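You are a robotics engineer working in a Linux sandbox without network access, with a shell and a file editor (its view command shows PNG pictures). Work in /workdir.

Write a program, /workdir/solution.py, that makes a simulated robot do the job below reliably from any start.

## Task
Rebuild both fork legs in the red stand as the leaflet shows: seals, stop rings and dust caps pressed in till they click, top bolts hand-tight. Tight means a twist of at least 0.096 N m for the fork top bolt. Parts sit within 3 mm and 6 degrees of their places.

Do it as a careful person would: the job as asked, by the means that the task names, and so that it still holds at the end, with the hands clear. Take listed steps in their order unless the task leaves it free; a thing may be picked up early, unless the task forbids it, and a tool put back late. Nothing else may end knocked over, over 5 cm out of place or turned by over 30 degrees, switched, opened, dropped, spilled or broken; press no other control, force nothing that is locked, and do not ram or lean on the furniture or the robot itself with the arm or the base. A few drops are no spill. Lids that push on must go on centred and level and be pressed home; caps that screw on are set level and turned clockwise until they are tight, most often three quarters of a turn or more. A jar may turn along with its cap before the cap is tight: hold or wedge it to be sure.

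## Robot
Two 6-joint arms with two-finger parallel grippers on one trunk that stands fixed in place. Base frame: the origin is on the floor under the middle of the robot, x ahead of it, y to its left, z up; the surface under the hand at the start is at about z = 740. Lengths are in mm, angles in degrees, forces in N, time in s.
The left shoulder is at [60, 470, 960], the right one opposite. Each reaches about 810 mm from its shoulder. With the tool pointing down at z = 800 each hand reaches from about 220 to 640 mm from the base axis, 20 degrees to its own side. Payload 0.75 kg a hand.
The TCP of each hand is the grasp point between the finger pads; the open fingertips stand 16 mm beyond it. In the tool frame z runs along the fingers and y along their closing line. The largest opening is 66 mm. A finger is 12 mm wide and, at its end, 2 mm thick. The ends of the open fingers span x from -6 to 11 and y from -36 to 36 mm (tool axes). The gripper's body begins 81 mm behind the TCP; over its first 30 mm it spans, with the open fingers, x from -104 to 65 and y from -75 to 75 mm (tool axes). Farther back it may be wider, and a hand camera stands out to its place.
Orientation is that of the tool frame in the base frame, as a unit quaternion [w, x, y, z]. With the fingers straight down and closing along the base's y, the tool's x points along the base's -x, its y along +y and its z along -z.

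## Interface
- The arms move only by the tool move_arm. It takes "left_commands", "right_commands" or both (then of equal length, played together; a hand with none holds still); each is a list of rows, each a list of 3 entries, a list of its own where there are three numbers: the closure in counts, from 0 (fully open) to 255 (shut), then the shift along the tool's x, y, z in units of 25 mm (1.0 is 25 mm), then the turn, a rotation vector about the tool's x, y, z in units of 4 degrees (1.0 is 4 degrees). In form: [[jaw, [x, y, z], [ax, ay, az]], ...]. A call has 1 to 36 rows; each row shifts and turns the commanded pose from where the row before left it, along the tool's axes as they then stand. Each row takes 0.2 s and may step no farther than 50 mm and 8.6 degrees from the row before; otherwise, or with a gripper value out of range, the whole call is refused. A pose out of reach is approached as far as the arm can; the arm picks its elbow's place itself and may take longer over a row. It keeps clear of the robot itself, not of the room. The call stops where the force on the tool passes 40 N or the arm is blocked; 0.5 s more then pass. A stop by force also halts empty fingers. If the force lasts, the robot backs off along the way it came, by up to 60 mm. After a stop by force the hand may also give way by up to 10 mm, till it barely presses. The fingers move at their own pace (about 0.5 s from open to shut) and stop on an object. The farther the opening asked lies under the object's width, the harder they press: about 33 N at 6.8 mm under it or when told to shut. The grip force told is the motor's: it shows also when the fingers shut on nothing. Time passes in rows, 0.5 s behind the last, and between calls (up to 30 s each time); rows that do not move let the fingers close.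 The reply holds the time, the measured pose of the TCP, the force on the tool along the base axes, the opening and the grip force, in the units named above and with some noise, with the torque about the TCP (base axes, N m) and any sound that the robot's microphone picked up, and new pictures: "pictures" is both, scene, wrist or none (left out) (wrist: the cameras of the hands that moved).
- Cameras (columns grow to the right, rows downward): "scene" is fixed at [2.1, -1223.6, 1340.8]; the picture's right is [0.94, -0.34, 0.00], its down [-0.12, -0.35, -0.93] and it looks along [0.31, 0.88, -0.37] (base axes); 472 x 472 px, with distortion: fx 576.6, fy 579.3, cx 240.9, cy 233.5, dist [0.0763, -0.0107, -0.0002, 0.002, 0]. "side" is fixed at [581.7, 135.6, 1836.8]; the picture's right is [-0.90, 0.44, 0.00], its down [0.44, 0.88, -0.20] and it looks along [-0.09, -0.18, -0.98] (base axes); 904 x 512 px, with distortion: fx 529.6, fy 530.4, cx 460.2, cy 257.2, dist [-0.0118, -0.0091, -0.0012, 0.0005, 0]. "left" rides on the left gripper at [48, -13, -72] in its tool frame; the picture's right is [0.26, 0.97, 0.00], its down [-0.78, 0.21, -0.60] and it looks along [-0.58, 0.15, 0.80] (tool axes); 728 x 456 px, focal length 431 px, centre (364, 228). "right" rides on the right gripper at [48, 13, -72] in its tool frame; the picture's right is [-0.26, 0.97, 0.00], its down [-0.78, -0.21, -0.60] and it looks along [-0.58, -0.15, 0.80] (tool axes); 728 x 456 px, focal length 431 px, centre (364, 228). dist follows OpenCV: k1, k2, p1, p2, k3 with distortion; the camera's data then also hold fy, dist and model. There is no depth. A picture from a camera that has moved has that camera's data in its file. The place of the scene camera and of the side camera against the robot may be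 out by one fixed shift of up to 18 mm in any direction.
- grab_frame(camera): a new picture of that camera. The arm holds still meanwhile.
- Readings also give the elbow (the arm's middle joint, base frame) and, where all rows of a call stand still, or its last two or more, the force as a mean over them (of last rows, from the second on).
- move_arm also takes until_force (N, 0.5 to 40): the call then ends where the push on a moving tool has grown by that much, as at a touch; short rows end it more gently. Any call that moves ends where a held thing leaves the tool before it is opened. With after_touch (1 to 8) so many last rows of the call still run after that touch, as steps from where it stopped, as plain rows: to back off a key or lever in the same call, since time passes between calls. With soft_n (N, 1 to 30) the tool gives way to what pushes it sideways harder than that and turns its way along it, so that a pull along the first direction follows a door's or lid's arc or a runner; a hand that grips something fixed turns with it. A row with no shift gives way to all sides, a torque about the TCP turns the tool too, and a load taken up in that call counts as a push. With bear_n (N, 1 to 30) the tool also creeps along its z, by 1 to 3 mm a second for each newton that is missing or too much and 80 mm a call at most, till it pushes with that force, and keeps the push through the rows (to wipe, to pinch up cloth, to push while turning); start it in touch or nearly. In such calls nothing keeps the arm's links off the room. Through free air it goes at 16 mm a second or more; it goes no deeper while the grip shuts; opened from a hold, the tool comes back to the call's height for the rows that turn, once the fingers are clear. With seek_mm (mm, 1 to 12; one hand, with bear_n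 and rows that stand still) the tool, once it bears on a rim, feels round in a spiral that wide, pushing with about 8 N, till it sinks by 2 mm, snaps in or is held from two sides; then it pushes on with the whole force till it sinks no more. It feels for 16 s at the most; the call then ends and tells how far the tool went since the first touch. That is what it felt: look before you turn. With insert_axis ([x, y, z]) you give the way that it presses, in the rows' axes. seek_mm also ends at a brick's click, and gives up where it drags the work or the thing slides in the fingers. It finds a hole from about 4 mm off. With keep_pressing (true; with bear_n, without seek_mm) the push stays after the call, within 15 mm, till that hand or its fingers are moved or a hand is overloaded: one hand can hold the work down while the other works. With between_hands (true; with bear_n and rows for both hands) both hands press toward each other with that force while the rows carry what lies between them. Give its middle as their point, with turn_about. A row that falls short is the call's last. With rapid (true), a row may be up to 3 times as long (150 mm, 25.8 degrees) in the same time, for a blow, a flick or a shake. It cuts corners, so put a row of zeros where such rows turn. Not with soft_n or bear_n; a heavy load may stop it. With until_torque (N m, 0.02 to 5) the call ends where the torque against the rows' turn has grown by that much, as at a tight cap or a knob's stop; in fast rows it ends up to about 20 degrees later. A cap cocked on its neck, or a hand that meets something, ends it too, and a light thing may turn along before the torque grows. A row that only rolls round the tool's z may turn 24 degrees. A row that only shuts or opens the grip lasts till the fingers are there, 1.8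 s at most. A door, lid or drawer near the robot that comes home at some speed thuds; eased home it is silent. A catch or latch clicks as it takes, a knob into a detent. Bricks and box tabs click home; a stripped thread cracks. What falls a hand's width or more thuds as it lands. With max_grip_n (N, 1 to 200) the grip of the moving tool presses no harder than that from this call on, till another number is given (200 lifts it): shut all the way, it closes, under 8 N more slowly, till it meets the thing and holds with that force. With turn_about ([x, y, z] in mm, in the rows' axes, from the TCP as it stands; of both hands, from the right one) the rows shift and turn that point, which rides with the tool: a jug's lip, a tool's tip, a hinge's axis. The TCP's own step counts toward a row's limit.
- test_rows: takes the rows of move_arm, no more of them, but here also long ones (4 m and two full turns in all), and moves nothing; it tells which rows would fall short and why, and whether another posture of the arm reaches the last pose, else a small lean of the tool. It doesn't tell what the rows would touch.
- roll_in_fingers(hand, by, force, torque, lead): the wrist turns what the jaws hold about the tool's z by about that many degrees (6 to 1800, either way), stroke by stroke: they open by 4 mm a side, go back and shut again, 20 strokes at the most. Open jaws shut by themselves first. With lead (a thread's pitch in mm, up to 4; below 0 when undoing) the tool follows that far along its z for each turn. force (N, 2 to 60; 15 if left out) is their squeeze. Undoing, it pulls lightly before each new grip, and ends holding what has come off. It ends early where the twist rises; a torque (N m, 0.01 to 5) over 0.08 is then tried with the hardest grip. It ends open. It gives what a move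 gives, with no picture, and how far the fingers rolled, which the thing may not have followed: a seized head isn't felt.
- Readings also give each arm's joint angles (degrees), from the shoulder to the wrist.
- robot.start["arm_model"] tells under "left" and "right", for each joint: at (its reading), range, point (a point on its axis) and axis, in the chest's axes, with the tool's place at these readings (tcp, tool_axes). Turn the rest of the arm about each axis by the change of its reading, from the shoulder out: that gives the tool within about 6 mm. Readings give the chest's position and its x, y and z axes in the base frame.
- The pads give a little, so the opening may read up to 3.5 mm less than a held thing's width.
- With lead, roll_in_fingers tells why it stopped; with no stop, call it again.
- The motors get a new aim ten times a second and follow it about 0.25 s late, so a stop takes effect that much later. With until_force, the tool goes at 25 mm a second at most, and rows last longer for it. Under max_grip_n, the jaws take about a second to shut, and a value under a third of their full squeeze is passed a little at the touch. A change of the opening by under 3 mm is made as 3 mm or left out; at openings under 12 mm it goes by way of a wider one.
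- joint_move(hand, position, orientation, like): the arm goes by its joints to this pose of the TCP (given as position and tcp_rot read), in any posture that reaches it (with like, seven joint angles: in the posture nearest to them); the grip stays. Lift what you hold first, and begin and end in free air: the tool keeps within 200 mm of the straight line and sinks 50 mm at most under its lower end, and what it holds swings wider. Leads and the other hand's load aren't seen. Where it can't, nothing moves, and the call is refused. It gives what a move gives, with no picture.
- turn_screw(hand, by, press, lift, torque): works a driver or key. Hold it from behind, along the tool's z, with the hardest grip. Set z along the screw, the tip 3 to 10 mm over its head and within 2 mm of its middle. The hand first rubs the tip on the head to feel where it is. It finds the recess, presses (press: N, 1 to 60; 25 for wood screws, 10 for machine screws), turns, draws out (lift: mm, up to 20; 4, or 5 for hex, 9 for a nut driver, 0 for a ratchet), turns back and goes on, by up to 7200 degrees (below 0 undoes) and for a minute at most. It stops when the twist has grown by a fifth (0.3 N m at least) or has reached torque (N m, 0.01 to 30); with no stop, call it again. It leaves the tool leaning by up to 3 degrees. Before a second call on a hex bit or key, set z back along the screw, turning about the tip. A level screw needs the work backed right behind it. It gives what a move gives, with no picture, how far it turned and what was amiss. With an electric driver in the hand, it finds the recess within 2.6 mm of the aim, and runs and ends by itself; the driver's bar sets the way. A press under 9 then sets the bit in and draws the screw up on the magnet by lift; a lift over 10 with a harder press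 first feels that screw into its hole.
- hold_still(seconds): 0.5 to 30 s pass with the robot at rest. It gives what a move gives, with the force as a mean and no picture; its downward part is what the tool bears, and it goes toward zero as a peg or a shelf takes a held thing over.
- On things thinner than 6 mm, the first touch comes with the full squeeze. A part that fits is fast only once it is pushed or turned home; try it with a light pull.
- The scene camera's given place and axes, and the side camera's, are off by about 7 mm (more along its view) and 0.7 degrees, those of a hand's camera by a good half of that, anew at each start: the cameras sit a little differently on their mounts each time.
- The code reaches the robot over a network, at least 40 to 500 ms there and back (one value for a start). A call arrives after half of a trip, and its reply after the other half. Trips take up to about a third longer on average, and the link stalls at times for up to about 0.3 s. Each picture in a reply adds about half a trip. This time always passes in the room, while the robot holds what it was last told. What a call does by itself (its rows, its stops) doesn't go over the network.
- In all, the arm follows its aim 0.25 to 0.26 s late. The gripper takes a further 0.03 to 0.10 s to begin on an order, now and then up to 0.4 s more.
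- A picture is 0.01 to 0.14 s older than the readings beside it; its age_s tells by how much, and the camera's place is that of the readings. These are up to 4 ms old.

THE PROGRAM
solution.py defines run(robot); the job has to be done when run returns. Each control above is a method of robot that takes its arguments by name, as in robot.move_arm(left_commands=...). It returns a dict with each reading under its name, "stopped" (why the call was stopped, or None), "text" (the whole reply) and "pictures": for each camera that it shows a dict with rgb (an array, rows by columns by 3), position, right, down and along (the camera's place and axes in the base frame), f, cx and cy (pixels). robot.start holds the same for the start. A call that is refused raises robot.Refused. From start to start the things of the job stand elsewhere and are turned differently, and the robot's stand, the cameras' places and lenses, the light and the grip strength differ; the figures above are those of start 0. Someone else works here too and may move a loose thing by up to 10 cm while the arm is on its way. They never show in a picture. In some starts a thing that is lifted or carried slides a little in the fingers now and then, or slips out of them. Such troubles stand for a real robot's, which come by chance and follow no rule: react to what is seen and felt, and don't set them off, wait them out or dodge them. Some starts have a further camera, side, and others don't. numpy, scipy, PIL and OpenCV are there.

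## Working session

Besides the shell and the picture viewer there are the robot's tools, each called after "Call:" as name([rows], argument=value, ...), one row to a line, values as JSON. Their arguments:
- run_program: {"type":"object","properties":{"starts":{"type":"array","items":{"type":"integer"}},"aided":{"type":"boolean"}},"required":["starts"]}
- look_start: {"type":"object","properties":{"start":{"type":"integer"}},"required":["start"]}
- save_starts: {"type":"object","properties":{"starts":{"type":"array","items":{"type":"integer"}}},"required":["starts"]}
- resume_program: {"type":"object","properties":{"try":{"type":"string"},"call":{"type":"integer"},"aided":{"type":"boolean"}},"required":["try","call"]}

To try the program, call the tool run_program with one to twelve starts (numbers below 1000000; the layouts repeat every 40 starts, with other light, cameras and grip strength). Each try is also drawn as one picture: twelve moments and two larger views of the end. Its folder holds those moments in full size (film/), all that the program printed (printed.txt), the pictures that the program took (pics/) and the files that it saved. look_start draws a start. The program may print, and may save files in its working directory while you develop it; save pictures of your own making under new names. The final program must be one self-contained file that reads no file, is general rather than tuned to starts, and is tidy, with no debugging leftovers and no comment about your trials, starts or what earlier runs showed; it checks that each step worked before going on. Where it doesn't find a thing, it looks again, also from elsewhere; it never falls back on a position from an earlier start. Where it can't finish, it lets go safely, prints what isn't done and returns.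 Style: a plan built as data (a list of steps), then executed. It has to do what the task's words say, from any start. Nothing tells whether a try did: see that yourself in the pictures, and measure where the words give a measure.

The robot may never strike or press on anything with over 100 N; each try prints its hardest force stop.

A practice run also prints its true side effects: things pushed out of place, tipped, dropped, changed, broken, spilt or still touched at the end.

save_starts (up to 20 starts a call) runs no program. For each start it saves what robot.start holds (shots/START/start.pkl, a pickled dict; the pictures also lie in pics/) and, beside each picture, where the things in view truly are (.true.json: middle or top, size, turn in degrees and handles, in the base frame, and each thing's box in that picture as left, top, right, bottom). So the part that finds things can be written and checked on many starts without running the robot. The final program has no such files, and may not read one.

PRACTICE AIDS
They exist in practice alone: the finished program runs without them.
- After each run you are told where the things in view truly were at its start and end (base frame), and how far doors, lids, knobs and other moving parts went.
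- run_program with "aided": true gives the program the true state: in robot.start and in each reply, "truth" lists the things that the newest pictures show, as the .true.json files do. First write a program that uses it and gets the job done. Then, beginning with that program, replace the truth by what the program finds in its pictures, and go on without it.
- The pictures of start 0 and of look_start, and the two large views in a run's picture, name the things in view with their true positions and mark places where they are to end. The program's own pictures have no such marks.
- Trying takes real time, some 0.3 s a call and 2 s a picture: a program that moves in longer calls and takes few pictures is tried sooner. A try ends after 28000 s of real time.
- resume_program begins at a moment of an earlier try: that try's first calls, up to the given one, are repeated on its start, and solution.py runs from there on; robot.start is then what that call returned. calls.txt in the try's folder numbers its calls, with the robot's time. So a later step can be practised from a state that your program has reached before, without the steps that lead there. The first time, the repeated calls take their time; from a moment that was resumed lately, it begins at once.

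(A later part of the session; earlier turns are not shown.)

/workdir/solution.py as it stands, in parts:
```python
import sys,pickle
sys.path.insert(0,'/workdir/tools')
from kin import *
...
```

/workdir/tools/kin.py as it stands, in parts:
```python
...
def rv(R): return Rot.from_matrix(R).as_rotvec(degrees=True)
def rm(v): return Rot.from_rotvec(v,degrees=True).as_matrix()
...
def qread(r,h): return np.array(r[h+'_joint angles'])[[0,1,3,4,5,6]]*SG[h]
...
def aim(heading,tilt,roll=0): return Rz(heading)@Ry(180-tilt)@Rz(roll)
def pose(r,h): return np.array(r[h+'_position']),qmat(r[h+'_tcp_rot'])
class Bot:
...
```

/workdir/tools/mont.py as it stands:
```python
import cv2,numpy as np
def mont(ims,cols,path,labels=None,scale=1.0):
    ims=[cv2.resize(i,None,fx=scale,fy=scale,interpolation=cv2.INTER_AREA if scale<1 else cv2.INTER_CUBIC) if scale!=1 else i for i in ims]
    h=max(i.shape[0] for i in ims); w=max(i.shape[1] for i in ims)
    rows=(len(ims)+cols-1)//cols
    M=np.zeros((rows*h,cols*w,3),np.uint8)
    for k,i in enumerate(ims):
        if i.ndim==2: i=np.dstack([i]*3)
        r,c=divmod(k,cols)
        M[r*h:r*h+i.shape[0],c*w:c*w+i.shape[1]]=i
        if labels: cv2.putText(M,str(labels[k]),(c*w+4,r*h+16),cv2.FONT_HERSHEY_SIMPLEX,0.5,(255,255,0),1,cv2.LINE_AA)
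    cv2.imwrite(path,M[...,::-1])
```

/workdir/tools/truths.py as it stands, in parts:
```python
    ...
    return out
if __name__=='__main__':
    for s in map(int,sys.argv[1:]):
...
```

Call:
run_program(starts=[0,42], aided=true)

```text
start 0: the program ran to its end; ended at 220 s after 161 calls; force stops 0; side effects: none; picture: runs/004_start0/film.png
truly, at the start (base frame, mm): backing washer middle [327.0, 135.0, 764.0], turned -90.0 degrees; chrome fork tube middle [564.0, 225.0, 768.0], turned 0.0 degrees; damper rod middle [394.0, 180.0, 761.0], turned 0.0 degrees; short fork spring middle [504.0, 200.0, 764.0], turned 0.0 degrees; spring spacer middle [312.0, 63.0, 762.0], turned -65.0 degrees; backing washer middle [327.0, -135.0, 764.0], turned -90.0 degrees; chrome fork tube middle [564.0, -225.0, 768.0], turned -180.0 degrees; damper rod middle [394.0, -180.0, 761.0], turned 180.0 degrees; short fork spring middle [504.0, -200.0, 764.0], turned 180.0 degrees; spring spacer middle [389.0, -430.0, 753.0], turned 122.0 degrees; fork oil seal middle [499.0, 313.0, 754.0], turned -107.0 degrees; wire stop ring middle [327.0, 270.0, 764.0], turned -90.0 degrees; fork dust cap middle [281.0, 209.0, 754.0], turned 61.0 degrees; fork top bolt middle [442.0, 270.0, 761.0], turned -159.0 degrees; fork oil seal middle [277.0, -294.0, 750.0], turned -59.0 degrees; wire stop ring middle [327.0, -270.0, 764.0], turned -90.0 degrees
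truly, at the end (base frame, mm): backing washer middle [327.0, 135.0, 764.0], turned -90.0 degrees; chrome fork tube middle [564.0, 225.0, 768.0], turned 0.0 degrees; damper rod middle [394.0, 180.0, 761.0], turned 0.0 degrees; short fork spring middle [504.0, 200.0, 764.0], turned 0.0 degrees; spring spacer middle [312.0, 63.0, 762.0], turned -65.0 degrees; backing washer middle [327.0, -135.0, 764.0], turned -90.0 degrees; chrome fork tube middle [564.0, -225.0, 768.0], turned -180.0 degrees; damper rod middle [394.0, -180.0, 761.0], turned 180.0 degrees; short fork spring middle [504.0, -200.0, 764.0], turned 180.0 degrees; spring spacer middle [389.0, -430.0, 753.0], turned 122.0 degrees; fork oil seal middle [499.0, 313.0, 754.0], turned -107.0 degrees; wire stop ring middle [327.0, 270.0, 764.0], turned -90.0 degrees; fork dust cap middle [281.0, 209.0, 754.0], turned 61.0 degrees; fork top bolt middle [442.0, 270.0, 761.0], turned -159.0 degrees; fork oil seal middle [277.0, -294.0, 750.0], turned -59.0 degrees; wire stop ring middle [327.0, -270.0, 764.0], turned -90.0 degrees
15  0.24  0.34 -1.44 -0.39  1.27]
left 19 [-56.8   2.8 125.6  40.2  23.9 104.6] [ 0.17 -1.46  0.29 -0.2   0.23  0.16]
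left 20 [-56.9  -4.8 115.5  23.4  41.   49.7] [ 0.07  0.73  0.34 -0.05  0.17  0.5 ]
left 21 [-51.    0.5  93.2   7.4  67.1 -22.3] [ 0.08 -1.06  0.82 -0.25 -0.39  0.55]
left 22 [-55.5  12.4  75.8   4.3  82.4 -85.6] [ 0.27 -0.75  0.51 -0.07 -0.16  0.39]
left 23 [ -46.6    0.5  102.5    2.7   68.5 -117. ] [-0.12  1.38 -0.74 -0.34  0.43  0.38]
right 24 [57.3 16.2 69.3  0.  94.3 57.3] [ 0.27 -0.06 -0.91  0.    0.77  0.27]
right 25 [ 37.7 -14.5 107.7   0.1  87.5  37.6] [ 0.01  0.85 -0.61  0.1   0.46 -0.09]
right 26 [34.5  5.8 94.1  0.4 80.1 -5.7] [-0.01 -0.56  0.51  0.4   0.05 -0.21]
right 27 [ 18.2  -9.4 122.5   0.5  67.6 -42.1] [-0.23  0.41 -0.09  0.5   0.38 -0.53]
right 28 [ 46.9  13.  103.9   0.1  63.   46.9] [-0.15 -0.75  0.38  0.1   0.27 -0.15]
right 29 [ 31.1  17.7 102.    6.1  52.  -32.2] [ 0.33 -0.45  0.21 -0.12  0.52  0.54]
right 30 [ 17.6  24.9  86.9  16.2  64.3 -79. ] [ 0.15 -0.53  0.36  0.3  -0.01  0.01]
right 31 [ 25.1  15.7  83.1   9.6  78.2 -66.3] [-0.32  0.98  0.49  0.39 -0.29 -0.21]
right 32 [47.9 10.4 84.2 -1.1 66.7  3.1] [-0.09  1.31 -0.36  0.02  0.32 -0.16]
right 33 [45.1  3.3 98.   0.1 44.9 -0.1] [ 0.1   1.16 -0.22  0.1   0.26 -0.1 ]
right 34 [ 43.8  -0.6 124.    4.6  12.7  -5.6] [ 0.13  1.14 -0.07  0.32 -0.   -0.48]
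right 35 [ 39.3   1.  128.5  13.7  15.  -18.1] [-0.23 -0.64 -0.29  1.52 -0.01 -1.84]
right 36 [ 45.   -0.5  93.4  -0.2  58.4 -89.9] [ 0.    0.87  0.43 -0.2   0.    0.1 ]
right 37 [  53.9    1.7   94.3  -24.6   43.8 -128.8] [-0.08 -0.67 -0.23  0.11  0.38  0.26]
right 38 [  50.5   12.5   89.1  -28.3   33.9 -127.6] [ 0.09 -0.5   0.47  0.55  0.28 -0.7 ]
right 39 [  50.4   15.1   94.5  -37.    26.5 -117.8] [-0.01 -0.52 -0.25  0.14  0.24 -0.44]
right 40 [  59.2   25.2   81.2  -57.8   30.  -100.5] [-0.03 -0.04 -0.21  0.37  0.14 -0.54]
right 41 [ 43.9   4.7 103.1 -78.5  22.7 -83.8] [-0.24  0.81  0.15 -0.1  -0.39  0.07]
right 42 [  40.2   -0.6  123.1  -41.8   28.6 -102.8] [-0.05  1.04 -0.46  0.44 -0.19 -0.37]
right 43 [  56.5    3.2  125.3  -40.3   23.9 -105. ] [-0.47 -1.06 -0.01  0.1   0.23 -0.56]
right 44 [ 56.9  -4.6 115.7 -23.9  40.6 -49.3] [-0.07  0.93  0.54 -0.45 -0.23 -0.1 ]
right 45 [51.3  0.9 92.8 -7.8 67.2 22.6] [ 0.22 -0.66  0.42 -0.15 -0.29 -0.25]
right 46 [55.8 12.5 75.9 -4.7 82.3 86. ] [ 0.03 -0.65  0.61 -0.33 -0.26  0.01]
right 47 [ 46.5  -0.2 103.3  -3.1  68.  116.9] [ 0.02  0.68  0.06 -0.06 -0.07 -0.48]

start 42: the program ran to its end; ended at 193 s after 161 calls; force stops 0; side effects: none; picture: runs/004_start42/film.png
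truly, at the start (base frame, mm): backing washer middle [327.0, 135.0, 764.0], turned -90.0 degrees; chrome fork tube middle [564.0, 225.0, 768.0], turned 0.0 degrees; damper rod middle [394.0, 180.0, 761.0], turned 0.0 degrees; short fork spring middle [504.0, 200.0, 764.0], turned 0.0 degrees; spring spacer middle [346.0, 68.0, 762.0], turned -89.0 degrees; backing washer middle [327.0, -135.0, 764.0], turned -90.0 degrees; chrome fork tube middle [564.0, -225.0, 768.0], turned -180.0 degrees; damper rod middle [394.0, -180.0, 761.0], turned 180.0 degrees; short fork spring middle [504.0, -200.0, 764.0], turned -180.0 degrees; spring spacer middle [514.0, -321.0, 762.0], turned 5.0 degrees; fork oil seal middle [417.0, 296.0, 754.0], turned -80.0 degrees; wire stop ring middle [327.0, 270.0, 764.0], turned -90.0 degrees; fork dust cap middle [327.0, 335.0, 757.0], turned -90.0 degrees; fork top bolt middle [438.0, 200.0, 761.0], turned -39.0 degrees; fork oil seal middle [427.0, -273.0, 754.0], turned 113.0 degrees; wire stop ring middle [327.0, -270.0, 764.0], turned -90.0 degrees
truly, at the end (base frame, mm): backing washer middle [327.0, 135.0, 764.0], turned -90.0 degrees; chrome fork tube middle [564.0, 225.0, 768.0], turned 0.0 degrees; damper rod middle [394.0, 180.0, 761.0], turned 0.0 degrees; short fork spring middle [504.0, 200.0, 764.0], turned 0.0 degrees; spring spacer middle [346.0, 68.0, 762.0], turned -89.0 degrees; backing washer middle [327.0, -135.0, 764.0], turned -90.0 degrees; chrome fork tube middle [564.0, -225.0, 768.0], turned -180.0 degrees; damper rod middle [394.0, -180.0, 761.0], turned 180.0 degrees; short fork spring middle [504.0, -200.0, 764.0], turned -180.0 degrees; spring spacer middle [514.0, -321.0, 762.0], turned 5.0 degrees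; fork oil seal middle [417.0, 296.0, 754.0], turned -80.0 degrees; wire stop ring middle [327.0, 270.0, 764.0], turned -90.0 degrees; fork dust cap middle [327.0, 335.0, 757.0], turned -90.0 degrees; fork top bolt middle [438.0, 200.0, 761.0], turned -39.0 degrees; fork oil seal middle [427.0, -273.0, 754.0], turned 113.0 degrees; wire stop ring middle [327.0, -270.0, 764.0], turned -90.0 degrees
25  0.64 -0.06 -0.54 -0.09  0.27]
left 19 [-57.2   3.3 125.   41.4  24.4 103.3] [-0.23 -0.96 -0.31  1.    0.73 -1.14]
left 20 [-57.2  -4.7 115.8  24.5  40.6  48.6] [-0.23  0.83  0.64  1.05 -0.23 -0.6 ]
left 21 [-51.4   0.7  92.8   7.9  67.4 -22.8] [-0.32 -0.86  0.42  0.25 -0.09  0.05]
left 22 [-55.7  12.6  75.6   4.6  82.5 -85.9] [ 0.07 -0.55  0.31  0.23 -0.06  0.09]
left 23 [ -46.4    0.5  102.8    3.    68.4 -116.8] [ 0.08  1.38 -0.44 -0.04  0.33  0.58]
right 24 [57.1 15.7 70.2  0.  93.5 57.1] [ 0.07 -0.56 -0.01  0.   -0.03  0.07]
right 25 [ 38.  -14.9 108.3   0.3  87.   38.1] [ 0.31  0.45 -0.01  0.3  -0.04  0.41]
right 26 [34.4  5.8 93.8  0.4 80.2 -5.4] [-0.11 -0.56  0.21  0.4   0.15  0.09]
right 27 [ 18.3  -9.2 122.2   0.6  67.7 -41.8] [-0.13  0.61 -0.39  0.6   0.48 -0.23]
right 28 [ 47.   12.8 103.8   0.5  63.2  46.6] [-0.05 -0.95  0.28  0.5   0.47 -0.45]
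right 29 [ 30.9  17.4 102.3   6.3  51.9 -32.5] [ 0.13 -0.75  0.51  0.08  0.42  0.24]
right 30 [ 17.3  24.5  87.7  16.5  63.7 -79.5] [-0.15 -0.93  1.16  0.6  -0.61 -0.49]
right 31 [ 24.9  16.3  82.5   9.8  78.6 -66.5] [-0.52  1.58 -0.11  0.59  0.11 -0.41]
right 32 [47.8 10.6 84.1 -0.8 66.7  2.8] [-0.19  1.51 -0.46  0.32  0.32 -0.46]
right 33 [45.2  3.4 97.7  0.  45.2  0.4] [ 0.2   1.26 -0.52  0.    0.56  0.4 ]
right 34 [ 43.9  -0.8 123.7   3.9  13.   -4.4] [ 0.23  0.94 -0.37 -0.38  0.3   0.72]
right 35 [ 39.7   0.9 128.8  13.2  14.2 -17. ] [ 0.17 -0.74  0.01  1.02 -0.81 -0.74]
right 36 [ 44.8  -0.8  94.    0.1  58.2 -89.9] [-0.2   0.57  1.03  0.1  -0.2   0.1 ]
right 37 [  54.1    1.5   94.6  -25.1   43.5 -128.4] [ 0.12 -0.87  0.07 -0.39  0.08  0.66]
right 38 [  50.4   12.3   89.4  -28.6   33.7 -127.2] [-0.01 -0.7   0.77  0.25  0.08 -0.3 ]
right 39 [  50.4   14.7   94.7  -36.9   26.6 -117.5] [-0.01 -0.92 -0.05  0.24  0.34 -0.14]
right 40 [  59.    24.5   81.9  -58.2   29.7 -100. ] [-0.23 -0.74  0.49 -0.03 -0.16 -0.04]
right 41 [ 44.5   5.2 102.7 -79.   23.5 -82.8] [ 0.36  1.31 -0.25 -0.6   0.41  1.07]
right 42 [  40.4   -0.8  123.8  -42.7   28.  -101.4] [ 0.15  0.84  0.24 -0.46 -0.79  1.03]
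right 43 [  56.5    3.4  125.2  -40.9   23.5 -104.1] [-0.47 -0.86 -0.11 -0.5  -0.17  0.34]
right 44 [ 57.2  -4.5 115.4 -24.2  41.1 -49.1] [ 0.23  1.03  0.24 -0.75  0.27  0.1 ]
right 45 [51.3  0.8 92.9 -7.8 67.5 22.6] [ 0.22 -0.76  0.52 -0.15  0.01 -0.25]
right 46 [55.8 12.1 76.3 -4.7 82.1 85.9] [ 0.03 -1.05  1.01 -0.33 -0.46 -0.09]
right 47 [ 46.7   0.2 102.9  -3.1  68.3 117.2] [ 0.22  1.08 -0.34 -0.06  0.23 -0.18]
```

```bash
cd /workdir; ls runs; for d in runs/*; do stat -c '%n %w %y' $d/printed.txt $d/solution.py; done
```

```text
003_start0
004_start0
004_start42
runs/003_start0/printed.txt 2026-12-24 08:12:24.817217955 +0000 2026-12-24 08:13:21.377543437 +0000
runs/003_start0/solution.py 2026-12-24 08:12:24.409543437 +0000 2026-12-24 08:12:24.413543437 +0000
runs/004_start0/printed.txt 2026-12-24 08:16:54.881398121 +0000 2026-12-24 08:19:12.425543437 +0000
runs/004_start0/solution.py 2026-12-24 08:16:54.497543437 +0000 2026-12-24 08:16:54.500469360 +0000
runs/004_start42/printed.txt 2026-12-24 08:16:54.410117667 +0000 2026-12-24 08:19:01.841543437 +0000
runs/004_start42/solution.py 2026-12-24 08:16:53.993543437 +0000 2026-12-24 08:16:53.997122936 +0000
```

```bash
cd /workdir; python3 - <<'E'
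import sys,pickle,numpy as np
sys.path.insert(0,'tools')
from mont import mont
L,M=pickle.load(open('runs/004_start0/log.pkl','rb'))
ims=[l['pic']['rgb'] for l in L]
k=[9,10,13,14,15,16]
mont([ims[i] for i in k],2,'view/a.png',labels=k)
mont(ims[48:],2,'view/b.png',labels=range(48,60))
E
```

```text
(no output)
```

View /workdir/view/a.png

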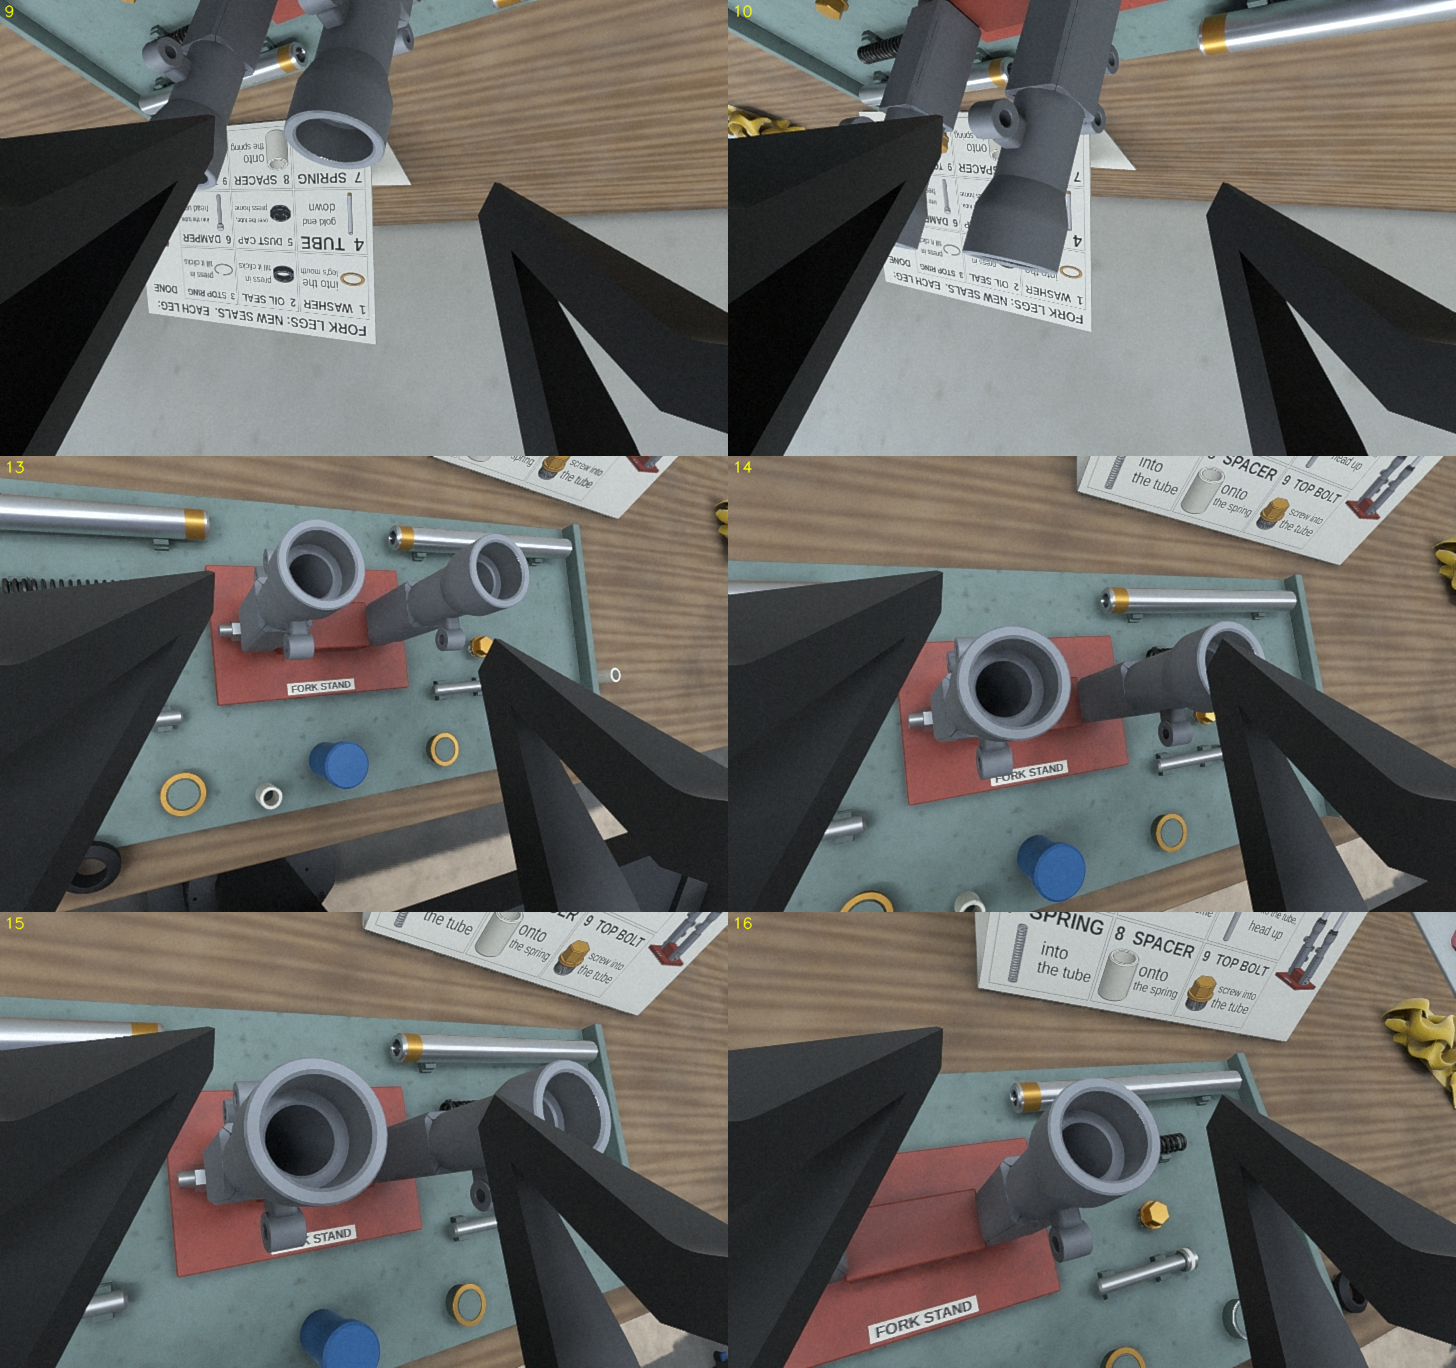

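View /workdir/view/b.png

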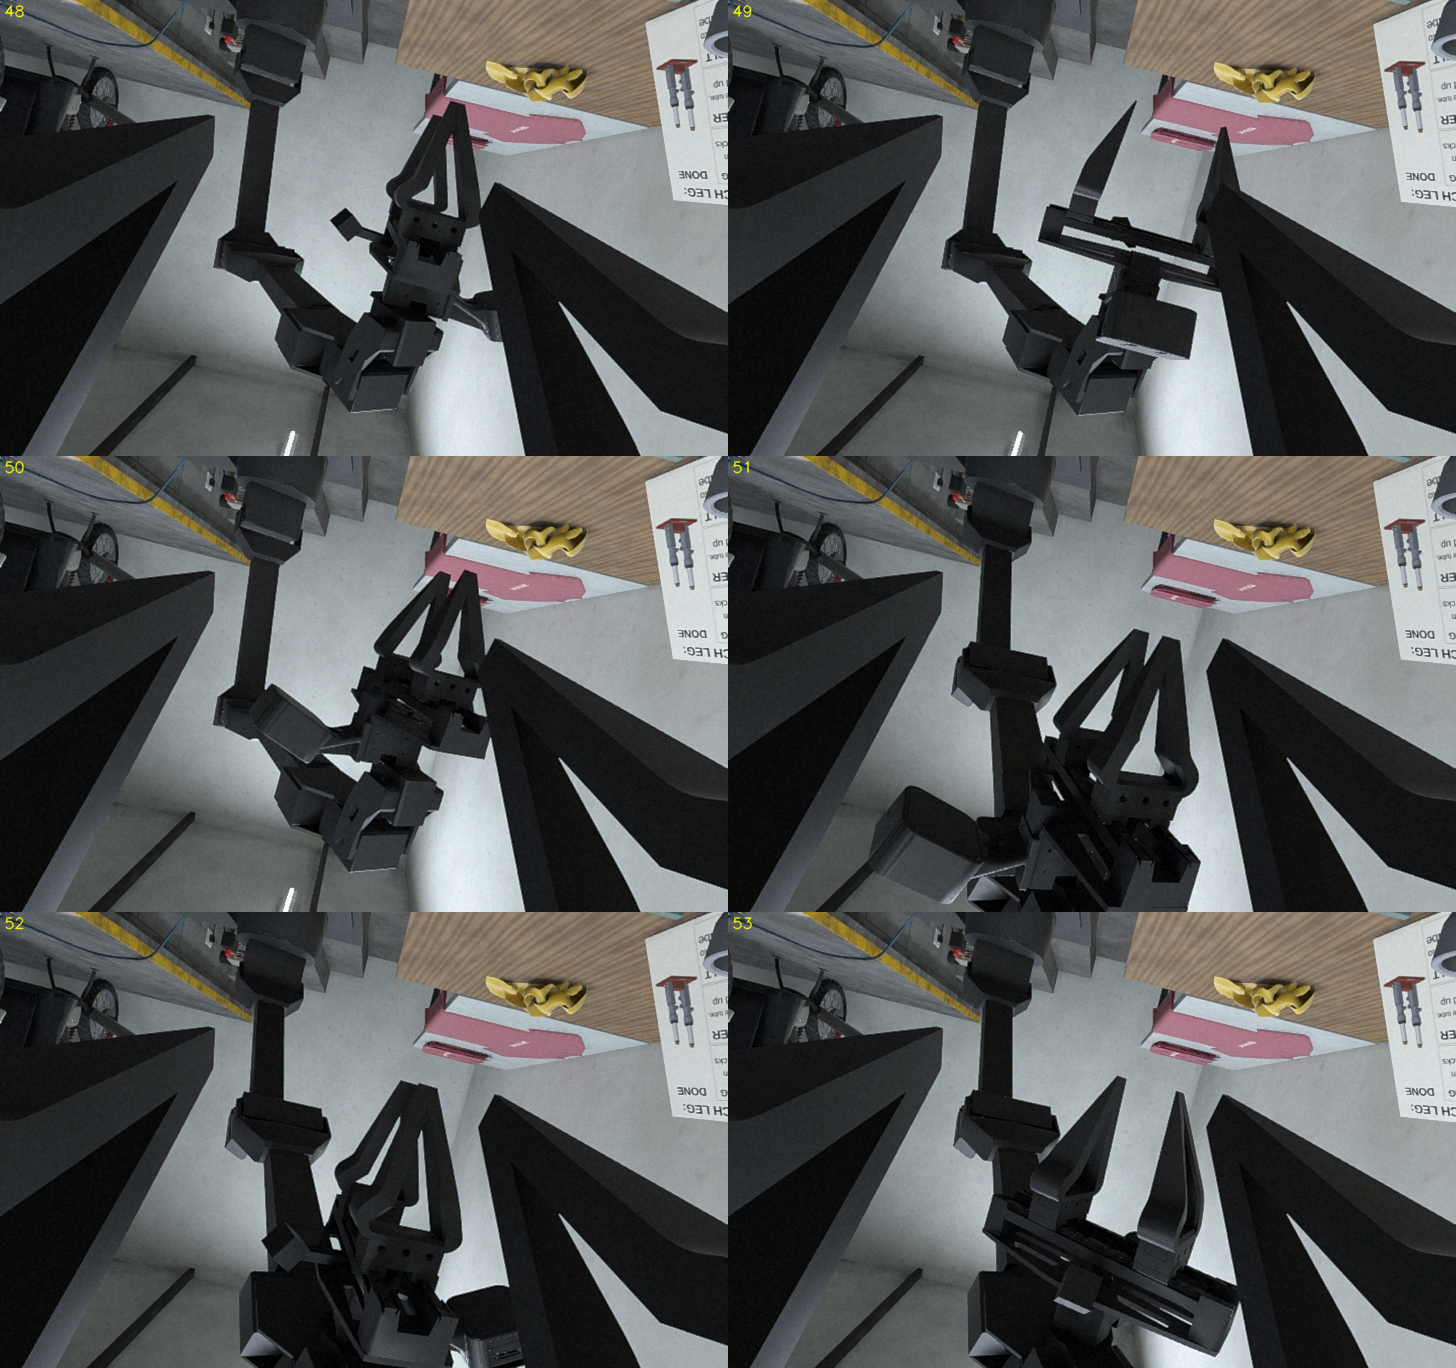

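```bash
cd /workdir; cat > tools/sfm.py <<'E'
import sys,pickle,cv2
sys.path.insert(0,'/workdir/tools')
from kin import *
from scipy.optimize import least_squares
import scipy.sparse as sp, scipy.sparse.linalg as sla
F,CX,CY=430.6,364,228
def camof(p): 
    R=np.stack([p['right'],p['down'],p['along']],1); u,s,v=np.linalg.svd(R); return np.array(p['position']),u@v
def features(rgb):
    g=cv2.cvtColor(rgb,cv2.COLOR_RGB2GRAY)
    dark=cv2.erode((cv2.GaussianBlur(g,(0,0),2)>55).astype(np.uint8),np.ones((7,7)))
    g=cv2.resize(cv2.GaussianBlur(g,(0,0),0.7),None,fx=1,fy=1)
    k,d=cv2.SIFT_create(contrastThreshold=0.006,edgeThreshold=12,enable_precise_upscale=True).detectAndCompute(g,dark)
    d=np.sqrt(d/d.sum(1,keepdims=True))
    return np.array([p.pt for p in k]),d.astype(np.float32)
def rays(c,uv): return np.c_[(uv-[CX,CY])/F,np.ones(len(uv))]@c[1].T
def solve(pics,verbose=True):
    C0=[camof(p) for p in pics]; Fe=[features(p['rgb']) for p in pics]
    n=len(pics); par={}
    def find(a):
        while par.setdefault(a,a)!=a: a=par[a]
        return a
    K=np.array([[F,0,CX],[0,F,CY],[0,0,1]])
    for i in range(n):
        for j in range(i):
            S=Fe[i][1]@Fe[j][1].T; o=np.argpartition(-S,1,axis=1)[:,:2]; ar=np.arange(len(S))
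            d1=np.sqrt(np.maximum(2-2*S[ar,o[:,0]],0)); d2=np.sqrt(np.maximum(2-2*S[ar,o[:,1]],0))
            ok=(d1<0.75*d2)&(S.argmax(0)[o[:,0]]==ar); a=ar[ok]; b=o[ok,0]
            if len(a)<15: continue
            ra,rb=rays(C0[i],Fe[i][0][a]),rays(C0[j],Fe[j][0][b])
            ra/=np.linalg.norm(ra,axis=1)[:,None]; rb/=np.linalg.norm(rb,axis=1)[:,None]
            nn=np.cross(ra,rb); nn/=np.linalg.norm(nn,axis=1)[:,None]+1e-9
            ok=np.abs(nn@(C0[i][0]-C0[j][0]))<45; a,b=a[ok],b[ok]
            if len(a)<15: continue
            E,m=cv2.findEssentialMat(Fe[i][0][a],Fe[j][0][b],K,cv2.USAC_MAGSAC,0.999,1.0)
            if m is None or m.sum()<14: continue
            for x,y in zip(a[m.ravel()>0],b[m.ravel()>0]): par[find((i,x))]=find((j,y))
    tr={}
    for k in list(par): tr.setdefault(find(k),[]).append(k)
    tr=[t for t in tr.values() if len(t)>=3 and len({a for a,_ in t})==len(t)]
    X=[];obs=[]
    for t in tr:
        A=np.zeros((3,3));b=np.zeros(3)
        for i,x in t:
            r=rays(C0[i],Fe[i][0][[x]])[0]; r/=np.linalg.norm(r); M=np.eye(3)-np.outer(r,r); A+=M; b+=M@C0[i][0]
        if np.linalg.eigvalsh(A)[0]<0.01: continue
        P=np.linalg.solve(A,b)
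        if not(650<P[2]<1100 and all((P-C0[i][0])@C0[i][1][:,2]>50 for i,_ in t)): continue
        obs+=[(i,len(X),*Fe[i][0][x]) for i,x in t]; X.append(P)
    X=np.array(X); obs=np.array(obs); ci=obs[:,0].astype(int); pi=obs[:,1].astype(int); uv=obs[:,2:]
    T=np.array([c[0] for c in C0]); R=np.array([c[1] for c in C0]); m=len(obs)
    for it,s in enumerate([20,20,10,10,5,5,3,3,2,2,1,1,1,.7,.7,.7,.5,.5,.5,.5]):
        d=X[pi]-T[ci]; c=np.einsum('nji,nj->ni',R[ci],d)
        e=c[:,:2]/c[:,2:]*F+[CX,CY]-uv
        w=1/np.sqrt(1+(e**2).sum(1)/s**2)**(1 if it<12 else 2)
        Jc=np.zeros((m,2,3)); Jc[:,0,0]=Jc[:,1,1]=F/c[:,2]; Jc[:,:,2]=-F*c[:,:2]/c[:,2:]**2
        JX=np.einsum('nik,njk->nij',Jc,R[ci])*w[:,None,None]
        JR=np.cross(JX,d[:,None,:])*np.pi/180
        V=np.concatenate([-JX,JR,JX],2)
        cols=np.concatenate([ci[:,None]*6+np.arange(6),6*n+pi[:,None]*3+np.arange(3)],1)
        J=sp.csr_matrix((V.ravel(),(np.repeat(np.arange(2*m),9),np.repeat(cols,2,0).ravel())),shape=(2*m,6*n+3*len(X)))
        pw=np.r_[np.tile([.02,.02,.02,.05,.05,.05],n),np.full(3*len(X),1e-2)]**2
        dev=np.r_[np.concatenate([np.r_[T[i]-C0[i][0],rv(R[i]@C0[i][1].T)] for i in range(n)]),np.zeros(3*len(X))]
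        x=sla.spsolve((J.T@J+sp.diags(pw)).tocsc(),-J.T@(e*w[:,None]).ravel()-pw*dev)
        for i in range(n): T[i]+=x[6*i:6*i+3]; R[i]=rm(x[6*i+3:6*i+6])@R[i]
        X+=x[6*n:].reshape(-1,3)
    en=np.linalg.norm(e,axis=1); cnt=np.bincount(ci[en<1],minlength=n)
    if verbose: print(len(X),m,'median',np.median(en),cnt)
    good=np.bincount(pi[en<1],minlength=len(X))>=3
    return T,R,X[good],cnt
if __name__=='__main__':
    for run in sys.argv[1:]:
        L,M=pickle.load(open(f'/workdir/runs/{run}/log.pkl','rb'))
        L=[l for l in L if l['tag']=='']
        pickle.dump(solve([l['pic'] for l in L]),open(f'/workdir/runs/{run}/sfm.pkl','wb'))
E
time python3 tools/sfm.py 004_start0 004_start42
```

```text
Still running in the background as job /tmp/bash_jobs.1000/002c26a5e080 (pid 1516).
```

```bash
cd /workdir; cat /tmp/bash_jobs.1000/002c26a5e080/std*; top -b -n1 | head -10; kill -- -$(cat /tmp/bash_jobs.1000/002c26a5e080/pid); python3 - <<'E'
import sys,pickle,time
sys.path.insert(0,'tools')
from sfm import *
L,M=pickle.load(open('runs/004_start0/log.pkl','rb'))
for i in (0,5,14):
    t=time.time(); print(len(features(L[i]['pic']['rgb'])[0]),time.time()-t)
E
```

```text
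top - 08:30:43 up 50 min,  0 users,  load average: 1.06, 1.11, 0.66
Tasks: 83 total, 2 running, 81 sleep, 0 d-sleep, 0 stopped, 0 zombie
%Cpu(s):  0.0 us, 53.0 sy,  0.0 ni, 30.3 id, 16.7 wa,  0.0 hi,  0.0 si,  0.0 st 
MiB Mem :   3984.7 total,   3081.4 free,    934.2 used,    186.1 buff/cache     
MiB Swap:      0.0 total,      0.0 free,      0.0 used.   3050.5 avail Mem 

  PID USER      PR  NI    VIRT    RES    SHR S  %CPU  %MEM     TIME+ COMMAND
 1519 agent     20   0 1259868 661612  59444 R  91.7  16.2  12:47.76 python3.13
  947 root      20   0       0      0      0 I   4.6   0.0   0:05.47 kdamond.0
    1 root      10 -10   61624  10868   9148 S   0.0   0.3   0:08.42 process_a+
3428 0.21796751022338867
2325 0.1602325439453125
2994 0.17493939399719238
```

```bash
cd /workdir; python3 - <<'E'
s=open('tools/sfm.py').read()
s=s.replace("while par.setdefault(a,a)!=a: a=par[a]","while par.setdefault(a,a)!=a:\n            par[a]=par[par[a]]; a=par[a]")
s=s.replace("contrastThreshold=0.006","nfeatures=2000,contrastThreshold=0.008")
s=s.replace("S=Fe[i][1]@Fe[j][1].T; o=np.argpartition(-S,1,axis=1)[:,:2]; ar=np.arange(len(S))","S=Fe[i][1]@Fe[j][1].T; ar=np.arange(len(S)); o1=S.argmax(1); k=S[ar,o1].copy(); S[ar,o1]=-1; o2=S.argmax(1); S[ar,o1]=k; o=np.c_[o1,o2]")
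s=s.replace("(S.argmax(0)[o[:,0]]==ar)","(S.max(0)[o[:,0]]==k)")
s=s.replace("x=sla.spsolve((J.T@J+sp.diags(pw)).tocsc(),-J.T@(e*w[:,None]).ravel()-pw*dev)","""H=(J.T@J+sp.diags(pw)).tocsr(); g=-J.T@(e*w[:,None]).ravel()-pw*dev
        B=np.zeros((len(X),3,3))+np.eye(3)*1e-4; np.add.at(B,pi,np.einsum('nki,nkj->nij',JX,JX))
        Bi=sp.bsr_matrix((np.linalg.inv(B),np.arange(len(X)),np.arange(len(X)+1))).tocsr()
        W=H[:6*n,6*n:]; WB=W@Bi
        xc=np.linalg.solve(H[:6*n,:6*n].toarray()-(WB@W.T).toarray(),g[:6*n]-WB@g[6*n:]); x=np.r_[xc,Bi@(g[6*n:]-W.T@xc)]""")
s=s.replace("    tr={}\n","    tr={}; print('matched',flush=True)\n")
open('tools/sfm.py','w').write(s)
E
export OMP_NUM_THREADS=1 OPENBLAS_NUM_THREADS=1; time (timeout 200 python3 tools/sfm.py 004_start0 & timeout 200 python3 tools/sfm.py 004_start42; wait)
```

```text
matched
matched
2280 10819 median 0.21316660493073938 [102  81 153  46  57  69  81 176 374 301 107  95 325 165 258 216 327 325  61  67 197 272 128  22 370 400 349 111 130 123 106 243 254 276 224  71 155 124 181 152 155 194
  76  68  78 285 511  80]
2307 10537 median 0.22591410840943765 [212 145 220  81  87 123 104 197 451 414 183 150 301 158 253 199 288 306  66  81 179 387 205  43 279 279 259  92  54  77  70 166 186 206 165  42  87 106 106 117 171 173
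  28  65  54 220 397  76]
real	0m37.735s
user	1m12.076s
sys	0m2.534s
```

```bash
cd /workdir; cat > tools/gauge.py <<'E'
import sys,pickle,cv2
sys.path.insert(0,'/workdir/tools')
from sfm import *
from scipy.ndimage import map_coordinates
def proj(T,R,P):
    c=(P-T)@R; return c[...,:2]/c[...,2:]*F+[CX,CY]
def circ(c,r,n=60):
    a=np.arange(n)*2*np.pi/n; return np.asarray(c)+r*np.c_[np.cos(a),np.sin(a),0*a]
def tri(obs):
    A=np.zeros((3,3));b=np.zeros(3)
    for T,R,uv in obs:
        r=rays((T,R),np.array([uv],float))[0]; r/=np.linalg.norm(r); M=np.eye(3)-np.outer(r,r); A+=M; b+=M@T
    return np.linalg.solve(A,b)
if __name__=='__main__':
  for run in sys.argv[1:]:
    L,M=pickle.load(open(f'/workdir/runs/{run}/log.pkl','rb')); L=[l for l in L if l['tag']=='']
    T,R,X,cnt=pickle.load(open(f'/workdir/runs/{run}/sfm.pkl','rb'))
    W=[]
    for y in (135,-135):
        pts=[]
        for i,l in enumerate(L):
            P=np.array([327,y,764.5])
            if (P-T[i])@R[i][:,2]<50: continue
            u=proj(T[i],R[i],P)
            if not(30<u[0]<700 and 30<u[1]<430): continue
            im=cv2.GaussianBlur(l['pic']['rgb'].astype(np.float32),(0,0),0.6); g=(im[...,0]-im[...,2])/(im.sum(2)+30)
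            m=(g>0.13).astype(np.uint8)
            cs,hh=cv2.findContours(m,cv2.RETR_CCOMP,cv2.CHAIN_APPROX_NONE)
            for c,hi in zip(cs,hh[0]):
                if hi[2]>=0 and len(c)>60 and np.linalg.norm(c[:,0].mean(0)-u)<25:
                    e=cv2.fitEllipse(c)
                    if abs(cv2.contourArea(c)/(np.pi*e[1][0]*e[1][1]/4)-1)<0.01: pts.append((i,c[:,0].astype(float)))
        def res(p):
            o=[]
            for i,c in pts:
                r=rays((T[i],R[i]),c); Q=T[i]+r*((p[2]-T[i][2])/r[:,2])[:,None]; o.append(np.hypot(*(Q[:,:2]-p[:2]).T)-p[3])
            return np.concatenate(o)
        f=least_squares(res,[327,y,764,18],loss='soft_l1',f_scale=0.3); print(y,len(pts),f.x,np.std(f.fun)); W.append(f.x[:3])
    W=np.array(W)
    tab=X[(X[:,2]<775)&(X[:,0]>600)&(X[:,0]<680)|((X[:,2]<775)&(X[:,0]>300)&(X[:,0]<570))]
    ontray=(tab[:,0]<575)&(np.abs(tab[:,1])<350)&((np.abs(tab[:,1])>100)|(tab[:,0]<380))
    f=least_squares(lambda p:(tab[:,2]-p[0]-p[1]*(tab[:,0]-450)-p[2]*tab[:,1]-9*ontray),[740,0,0],loss='cauchy',f_scale=0.5); print('plane',f.x*[1,57.3,57.3],np.median(np.abs(f.fun)))
    n=np.array([-f.x[1],-f.x[2],1]); n/=np.linalg.norm(n); y=W[0]-W[1]; s=270/np.linalg.norm(y); y-=n*(y@n); y/=np.linalg.norm(y); A=np.stack([np.cross(y,n),y,n])
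    tf=lambda P:(P-W.mean(0))@A.T*s+[327,0,764.5]
    T=tf(T);X=tf(X);R=np.array([A@r for r in R]); print('scale',s)
    hist,e=np.histogram(X[:,2],np.arange(735,800,0.5)); print([(float(a),int(b)) for a,b in zip(e,hist) if b>12])
    pickle.dump((T,R,X,cnt),open(f'/workdir/runs/{run}/sfm2.pkl','wb'))
    if run.endswith('start0'):
      for i,l in enumerate(L[:24]):
        t0,r0=camof(l['pic']); p,Rt=pose(l['r'],l['cam'])
        print(i,cnt[i],qread(l['r'],l['cam']).round(),T[i]-t0,rv(R[i]@r0.T),'tool',Rt.T@rv(R[i]@r0.T))
E
timeout 200 python3 tools/gauge.py 004_start0 004_start42
```

```text
135 13 [323.31 131.09 769.4   17.9 ] 0.4478281161544462
-135 12 [ 321.1  -134.25  768.98   17.91] 0.5158712735233025
plane [744.1   -1.06   0.07] 3.655324240361126
scale 1.0175334517724444
[(737.5, 16), (738.0, 14), (738.5, 22), (739.0, 31), (739.5, 29), (740.0, 52), (740.5, 48), (741.0, 65), (741.5, 52), (742.0, 35), (742.5, 22), (743.0, 20), (743.5, 19), (744.0, 16), (749.5, 17), (750.0, 42), (750.5, 23), (762.0, 20), (762.5, 51)]
0 102 [-57.  18.  70.  -0.  94. -57.] [-4.03 -1.76  3.37] [-0.64  0.92  1.96] tool [ 0.67  0.96 -1.93]
1 81 [-38. -15. 108.  -0.  87. -38.] [-4.72 -2.14  2.87] [-0.7   0.56  2.02] tool [ 0.72  0.56 -2.01]
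2 153 [-34.   6.  94.  -0.  80.   6.] [-4.13 -0.45  3.75] [-0.32  0.25  2.21] tool [ 0.41 -0.03 -2.21]
3 46 [-18.  -9. 122.  -1.  67.  42.] [-1.68  3.97  1.04] [-0.55 -0.27  2.09] tool [ 0.04 -0.65 -2.08]
4 57 [-47.  13. 104.  -0.  63. -47.] [-3.63 -3.92  4.26] [-0.25  0.81  2.52] tool [ 0.26  0.8  -2.53]
5 69 [-31.  17. 102.  -7.  52.  33.] [-2.35  1.93  2.16] [-0.44  0.16  2.46] tool [-0.07 -0.33 -2.49]
6 81 [-18.  25.  88. -17.  64.  79.] [-1.38  3.07  1.09] [-0.4 -0.3  2.5] tool [-0.96 -0.39 -2.32]
7 176 [-25.  16.  83. -10.  78.  66.] [-1.63  2.16  2.03] [-0.4  -0.25  2.24] tool [-0.64 -0.47 -2.15]
8 374 [-48.  10.  84.   1.  67.  -3.] [-3.66  0.54  2.08] [-0.79  0.73  2.03] tool [ 0.36 -0.06 -2.27]
9 301 [-45.   3.  98.  -0.  45.  -0.] [-3.84  1.11  2.21] [-1.06  1.02  2.02] tool [ 0.1  -0.04 -2.5 ]
10 107 [-44.  -1. 124.  -7.  13.   8.] [-3.54  0.43  1.94] [-1.11  1.05  2.36] tool [-0.55 -0.07 -2.75]
11 95 [-40.   1. 129. -13.  15.  17.] [-3.59  0.59  1.34] [-0.89  0.68  2.61] tool [-0.65 -0.16 -2.76]
12 325 [-45.  -1.  94.  -1.  58.  90.] [-1.2   1.67  2.68] [-1.5   0.05  2.11] tool [-1.04  0.04 -2.38]
13 165 [-54.   1.  95.  24.  43. 129.] [-1.8   0.21  4.66] [-2.42  0.32  1.15] tool [-0.98  0.7  -2.41]
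14 258 [-51.  12.  90.  29.  34. 127.] [-2.18  0.66  3.76] [-2.54  0.26  1.11] tool [-0.91  0.85 -2.49]
15 216 [-50.  15.  95.  37.  27. 118.] [-1.6   1.1   3.78] [-2.53  0.4   1.14] tool [-0.87  0.72 -2.56]
16 327 [-59.  25.  82.  58.  30. 100.] [-1.8   1.05  2.91] [-2.48  0.78  0.62] tool [-0.81  0.42 -2.51]
17 325 [-44.   5. 103.  78.  23.  84.] [-2.93  1.59  2.91] [-2.62  0.5   0.36] tool [-0.68  0.31 -2.58]
18 61 [-40.  -1. 124.  41.  28. 104.] [-3.03  0.53  3.81] [-2.17 -0.45  1.67] tool [-0.74  0.67 -2.58]
19 67 [-57.   3. 126.  40.  24. 105.] [-2.63  1.16  2.95] [-2.31  0.15  1.84] tool [-0.86  0.83 -2.7 ]
20 197 [-57.  -5. 116.  23.  41.  50.] [-2.68  1.29  1.96] [-1.51  0.24  2.08] tool [-0.52 -0.02 -2.53]
21 272 [-51.   0.  93.   7.  67. -22.] [-4.57 -0.28  2.17] [-0.94  0.92  1.97] tool [ 0.51  0.31 -2.29]
22 128 [-56.  12.  76.   4.  82. -86.] [-3.83 -2.92  3.1 ] [-1.24  1.15  1.87] tool [ 0.32  1.3  -2.14]
23 22 [ -47.    0.  102.    3.   68. -117.] [-3.11 -3.54  3.58] [-1.69  0.71  2.06] tool [-0.02  1.49 -2.32]
135 11 [331.99 134.75 765.43  18.35] 0.6019024744534771
-135 11 [ 334.37 -131.87  764.76   18.34] 0.46613559799071375
plane [745.09   1.34   0.1 ] 2.23825953436563
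scale 1.012621098016321
[(738.5, 13), (739.0, 28), (739.5, 28), (740.0, 42), (740.5, 60), (741.0, 85), (741.5, 69), (742.0, 43), (742.5, 40), (743.0, 28), (743.5, 16), (744.0, 15), (749.5, 17), (750.0, 46), (750.5, 37), (751.0, 16), (753.0, 14), (762.0, 16), (762.5, 51), (776.0, 14)]
```

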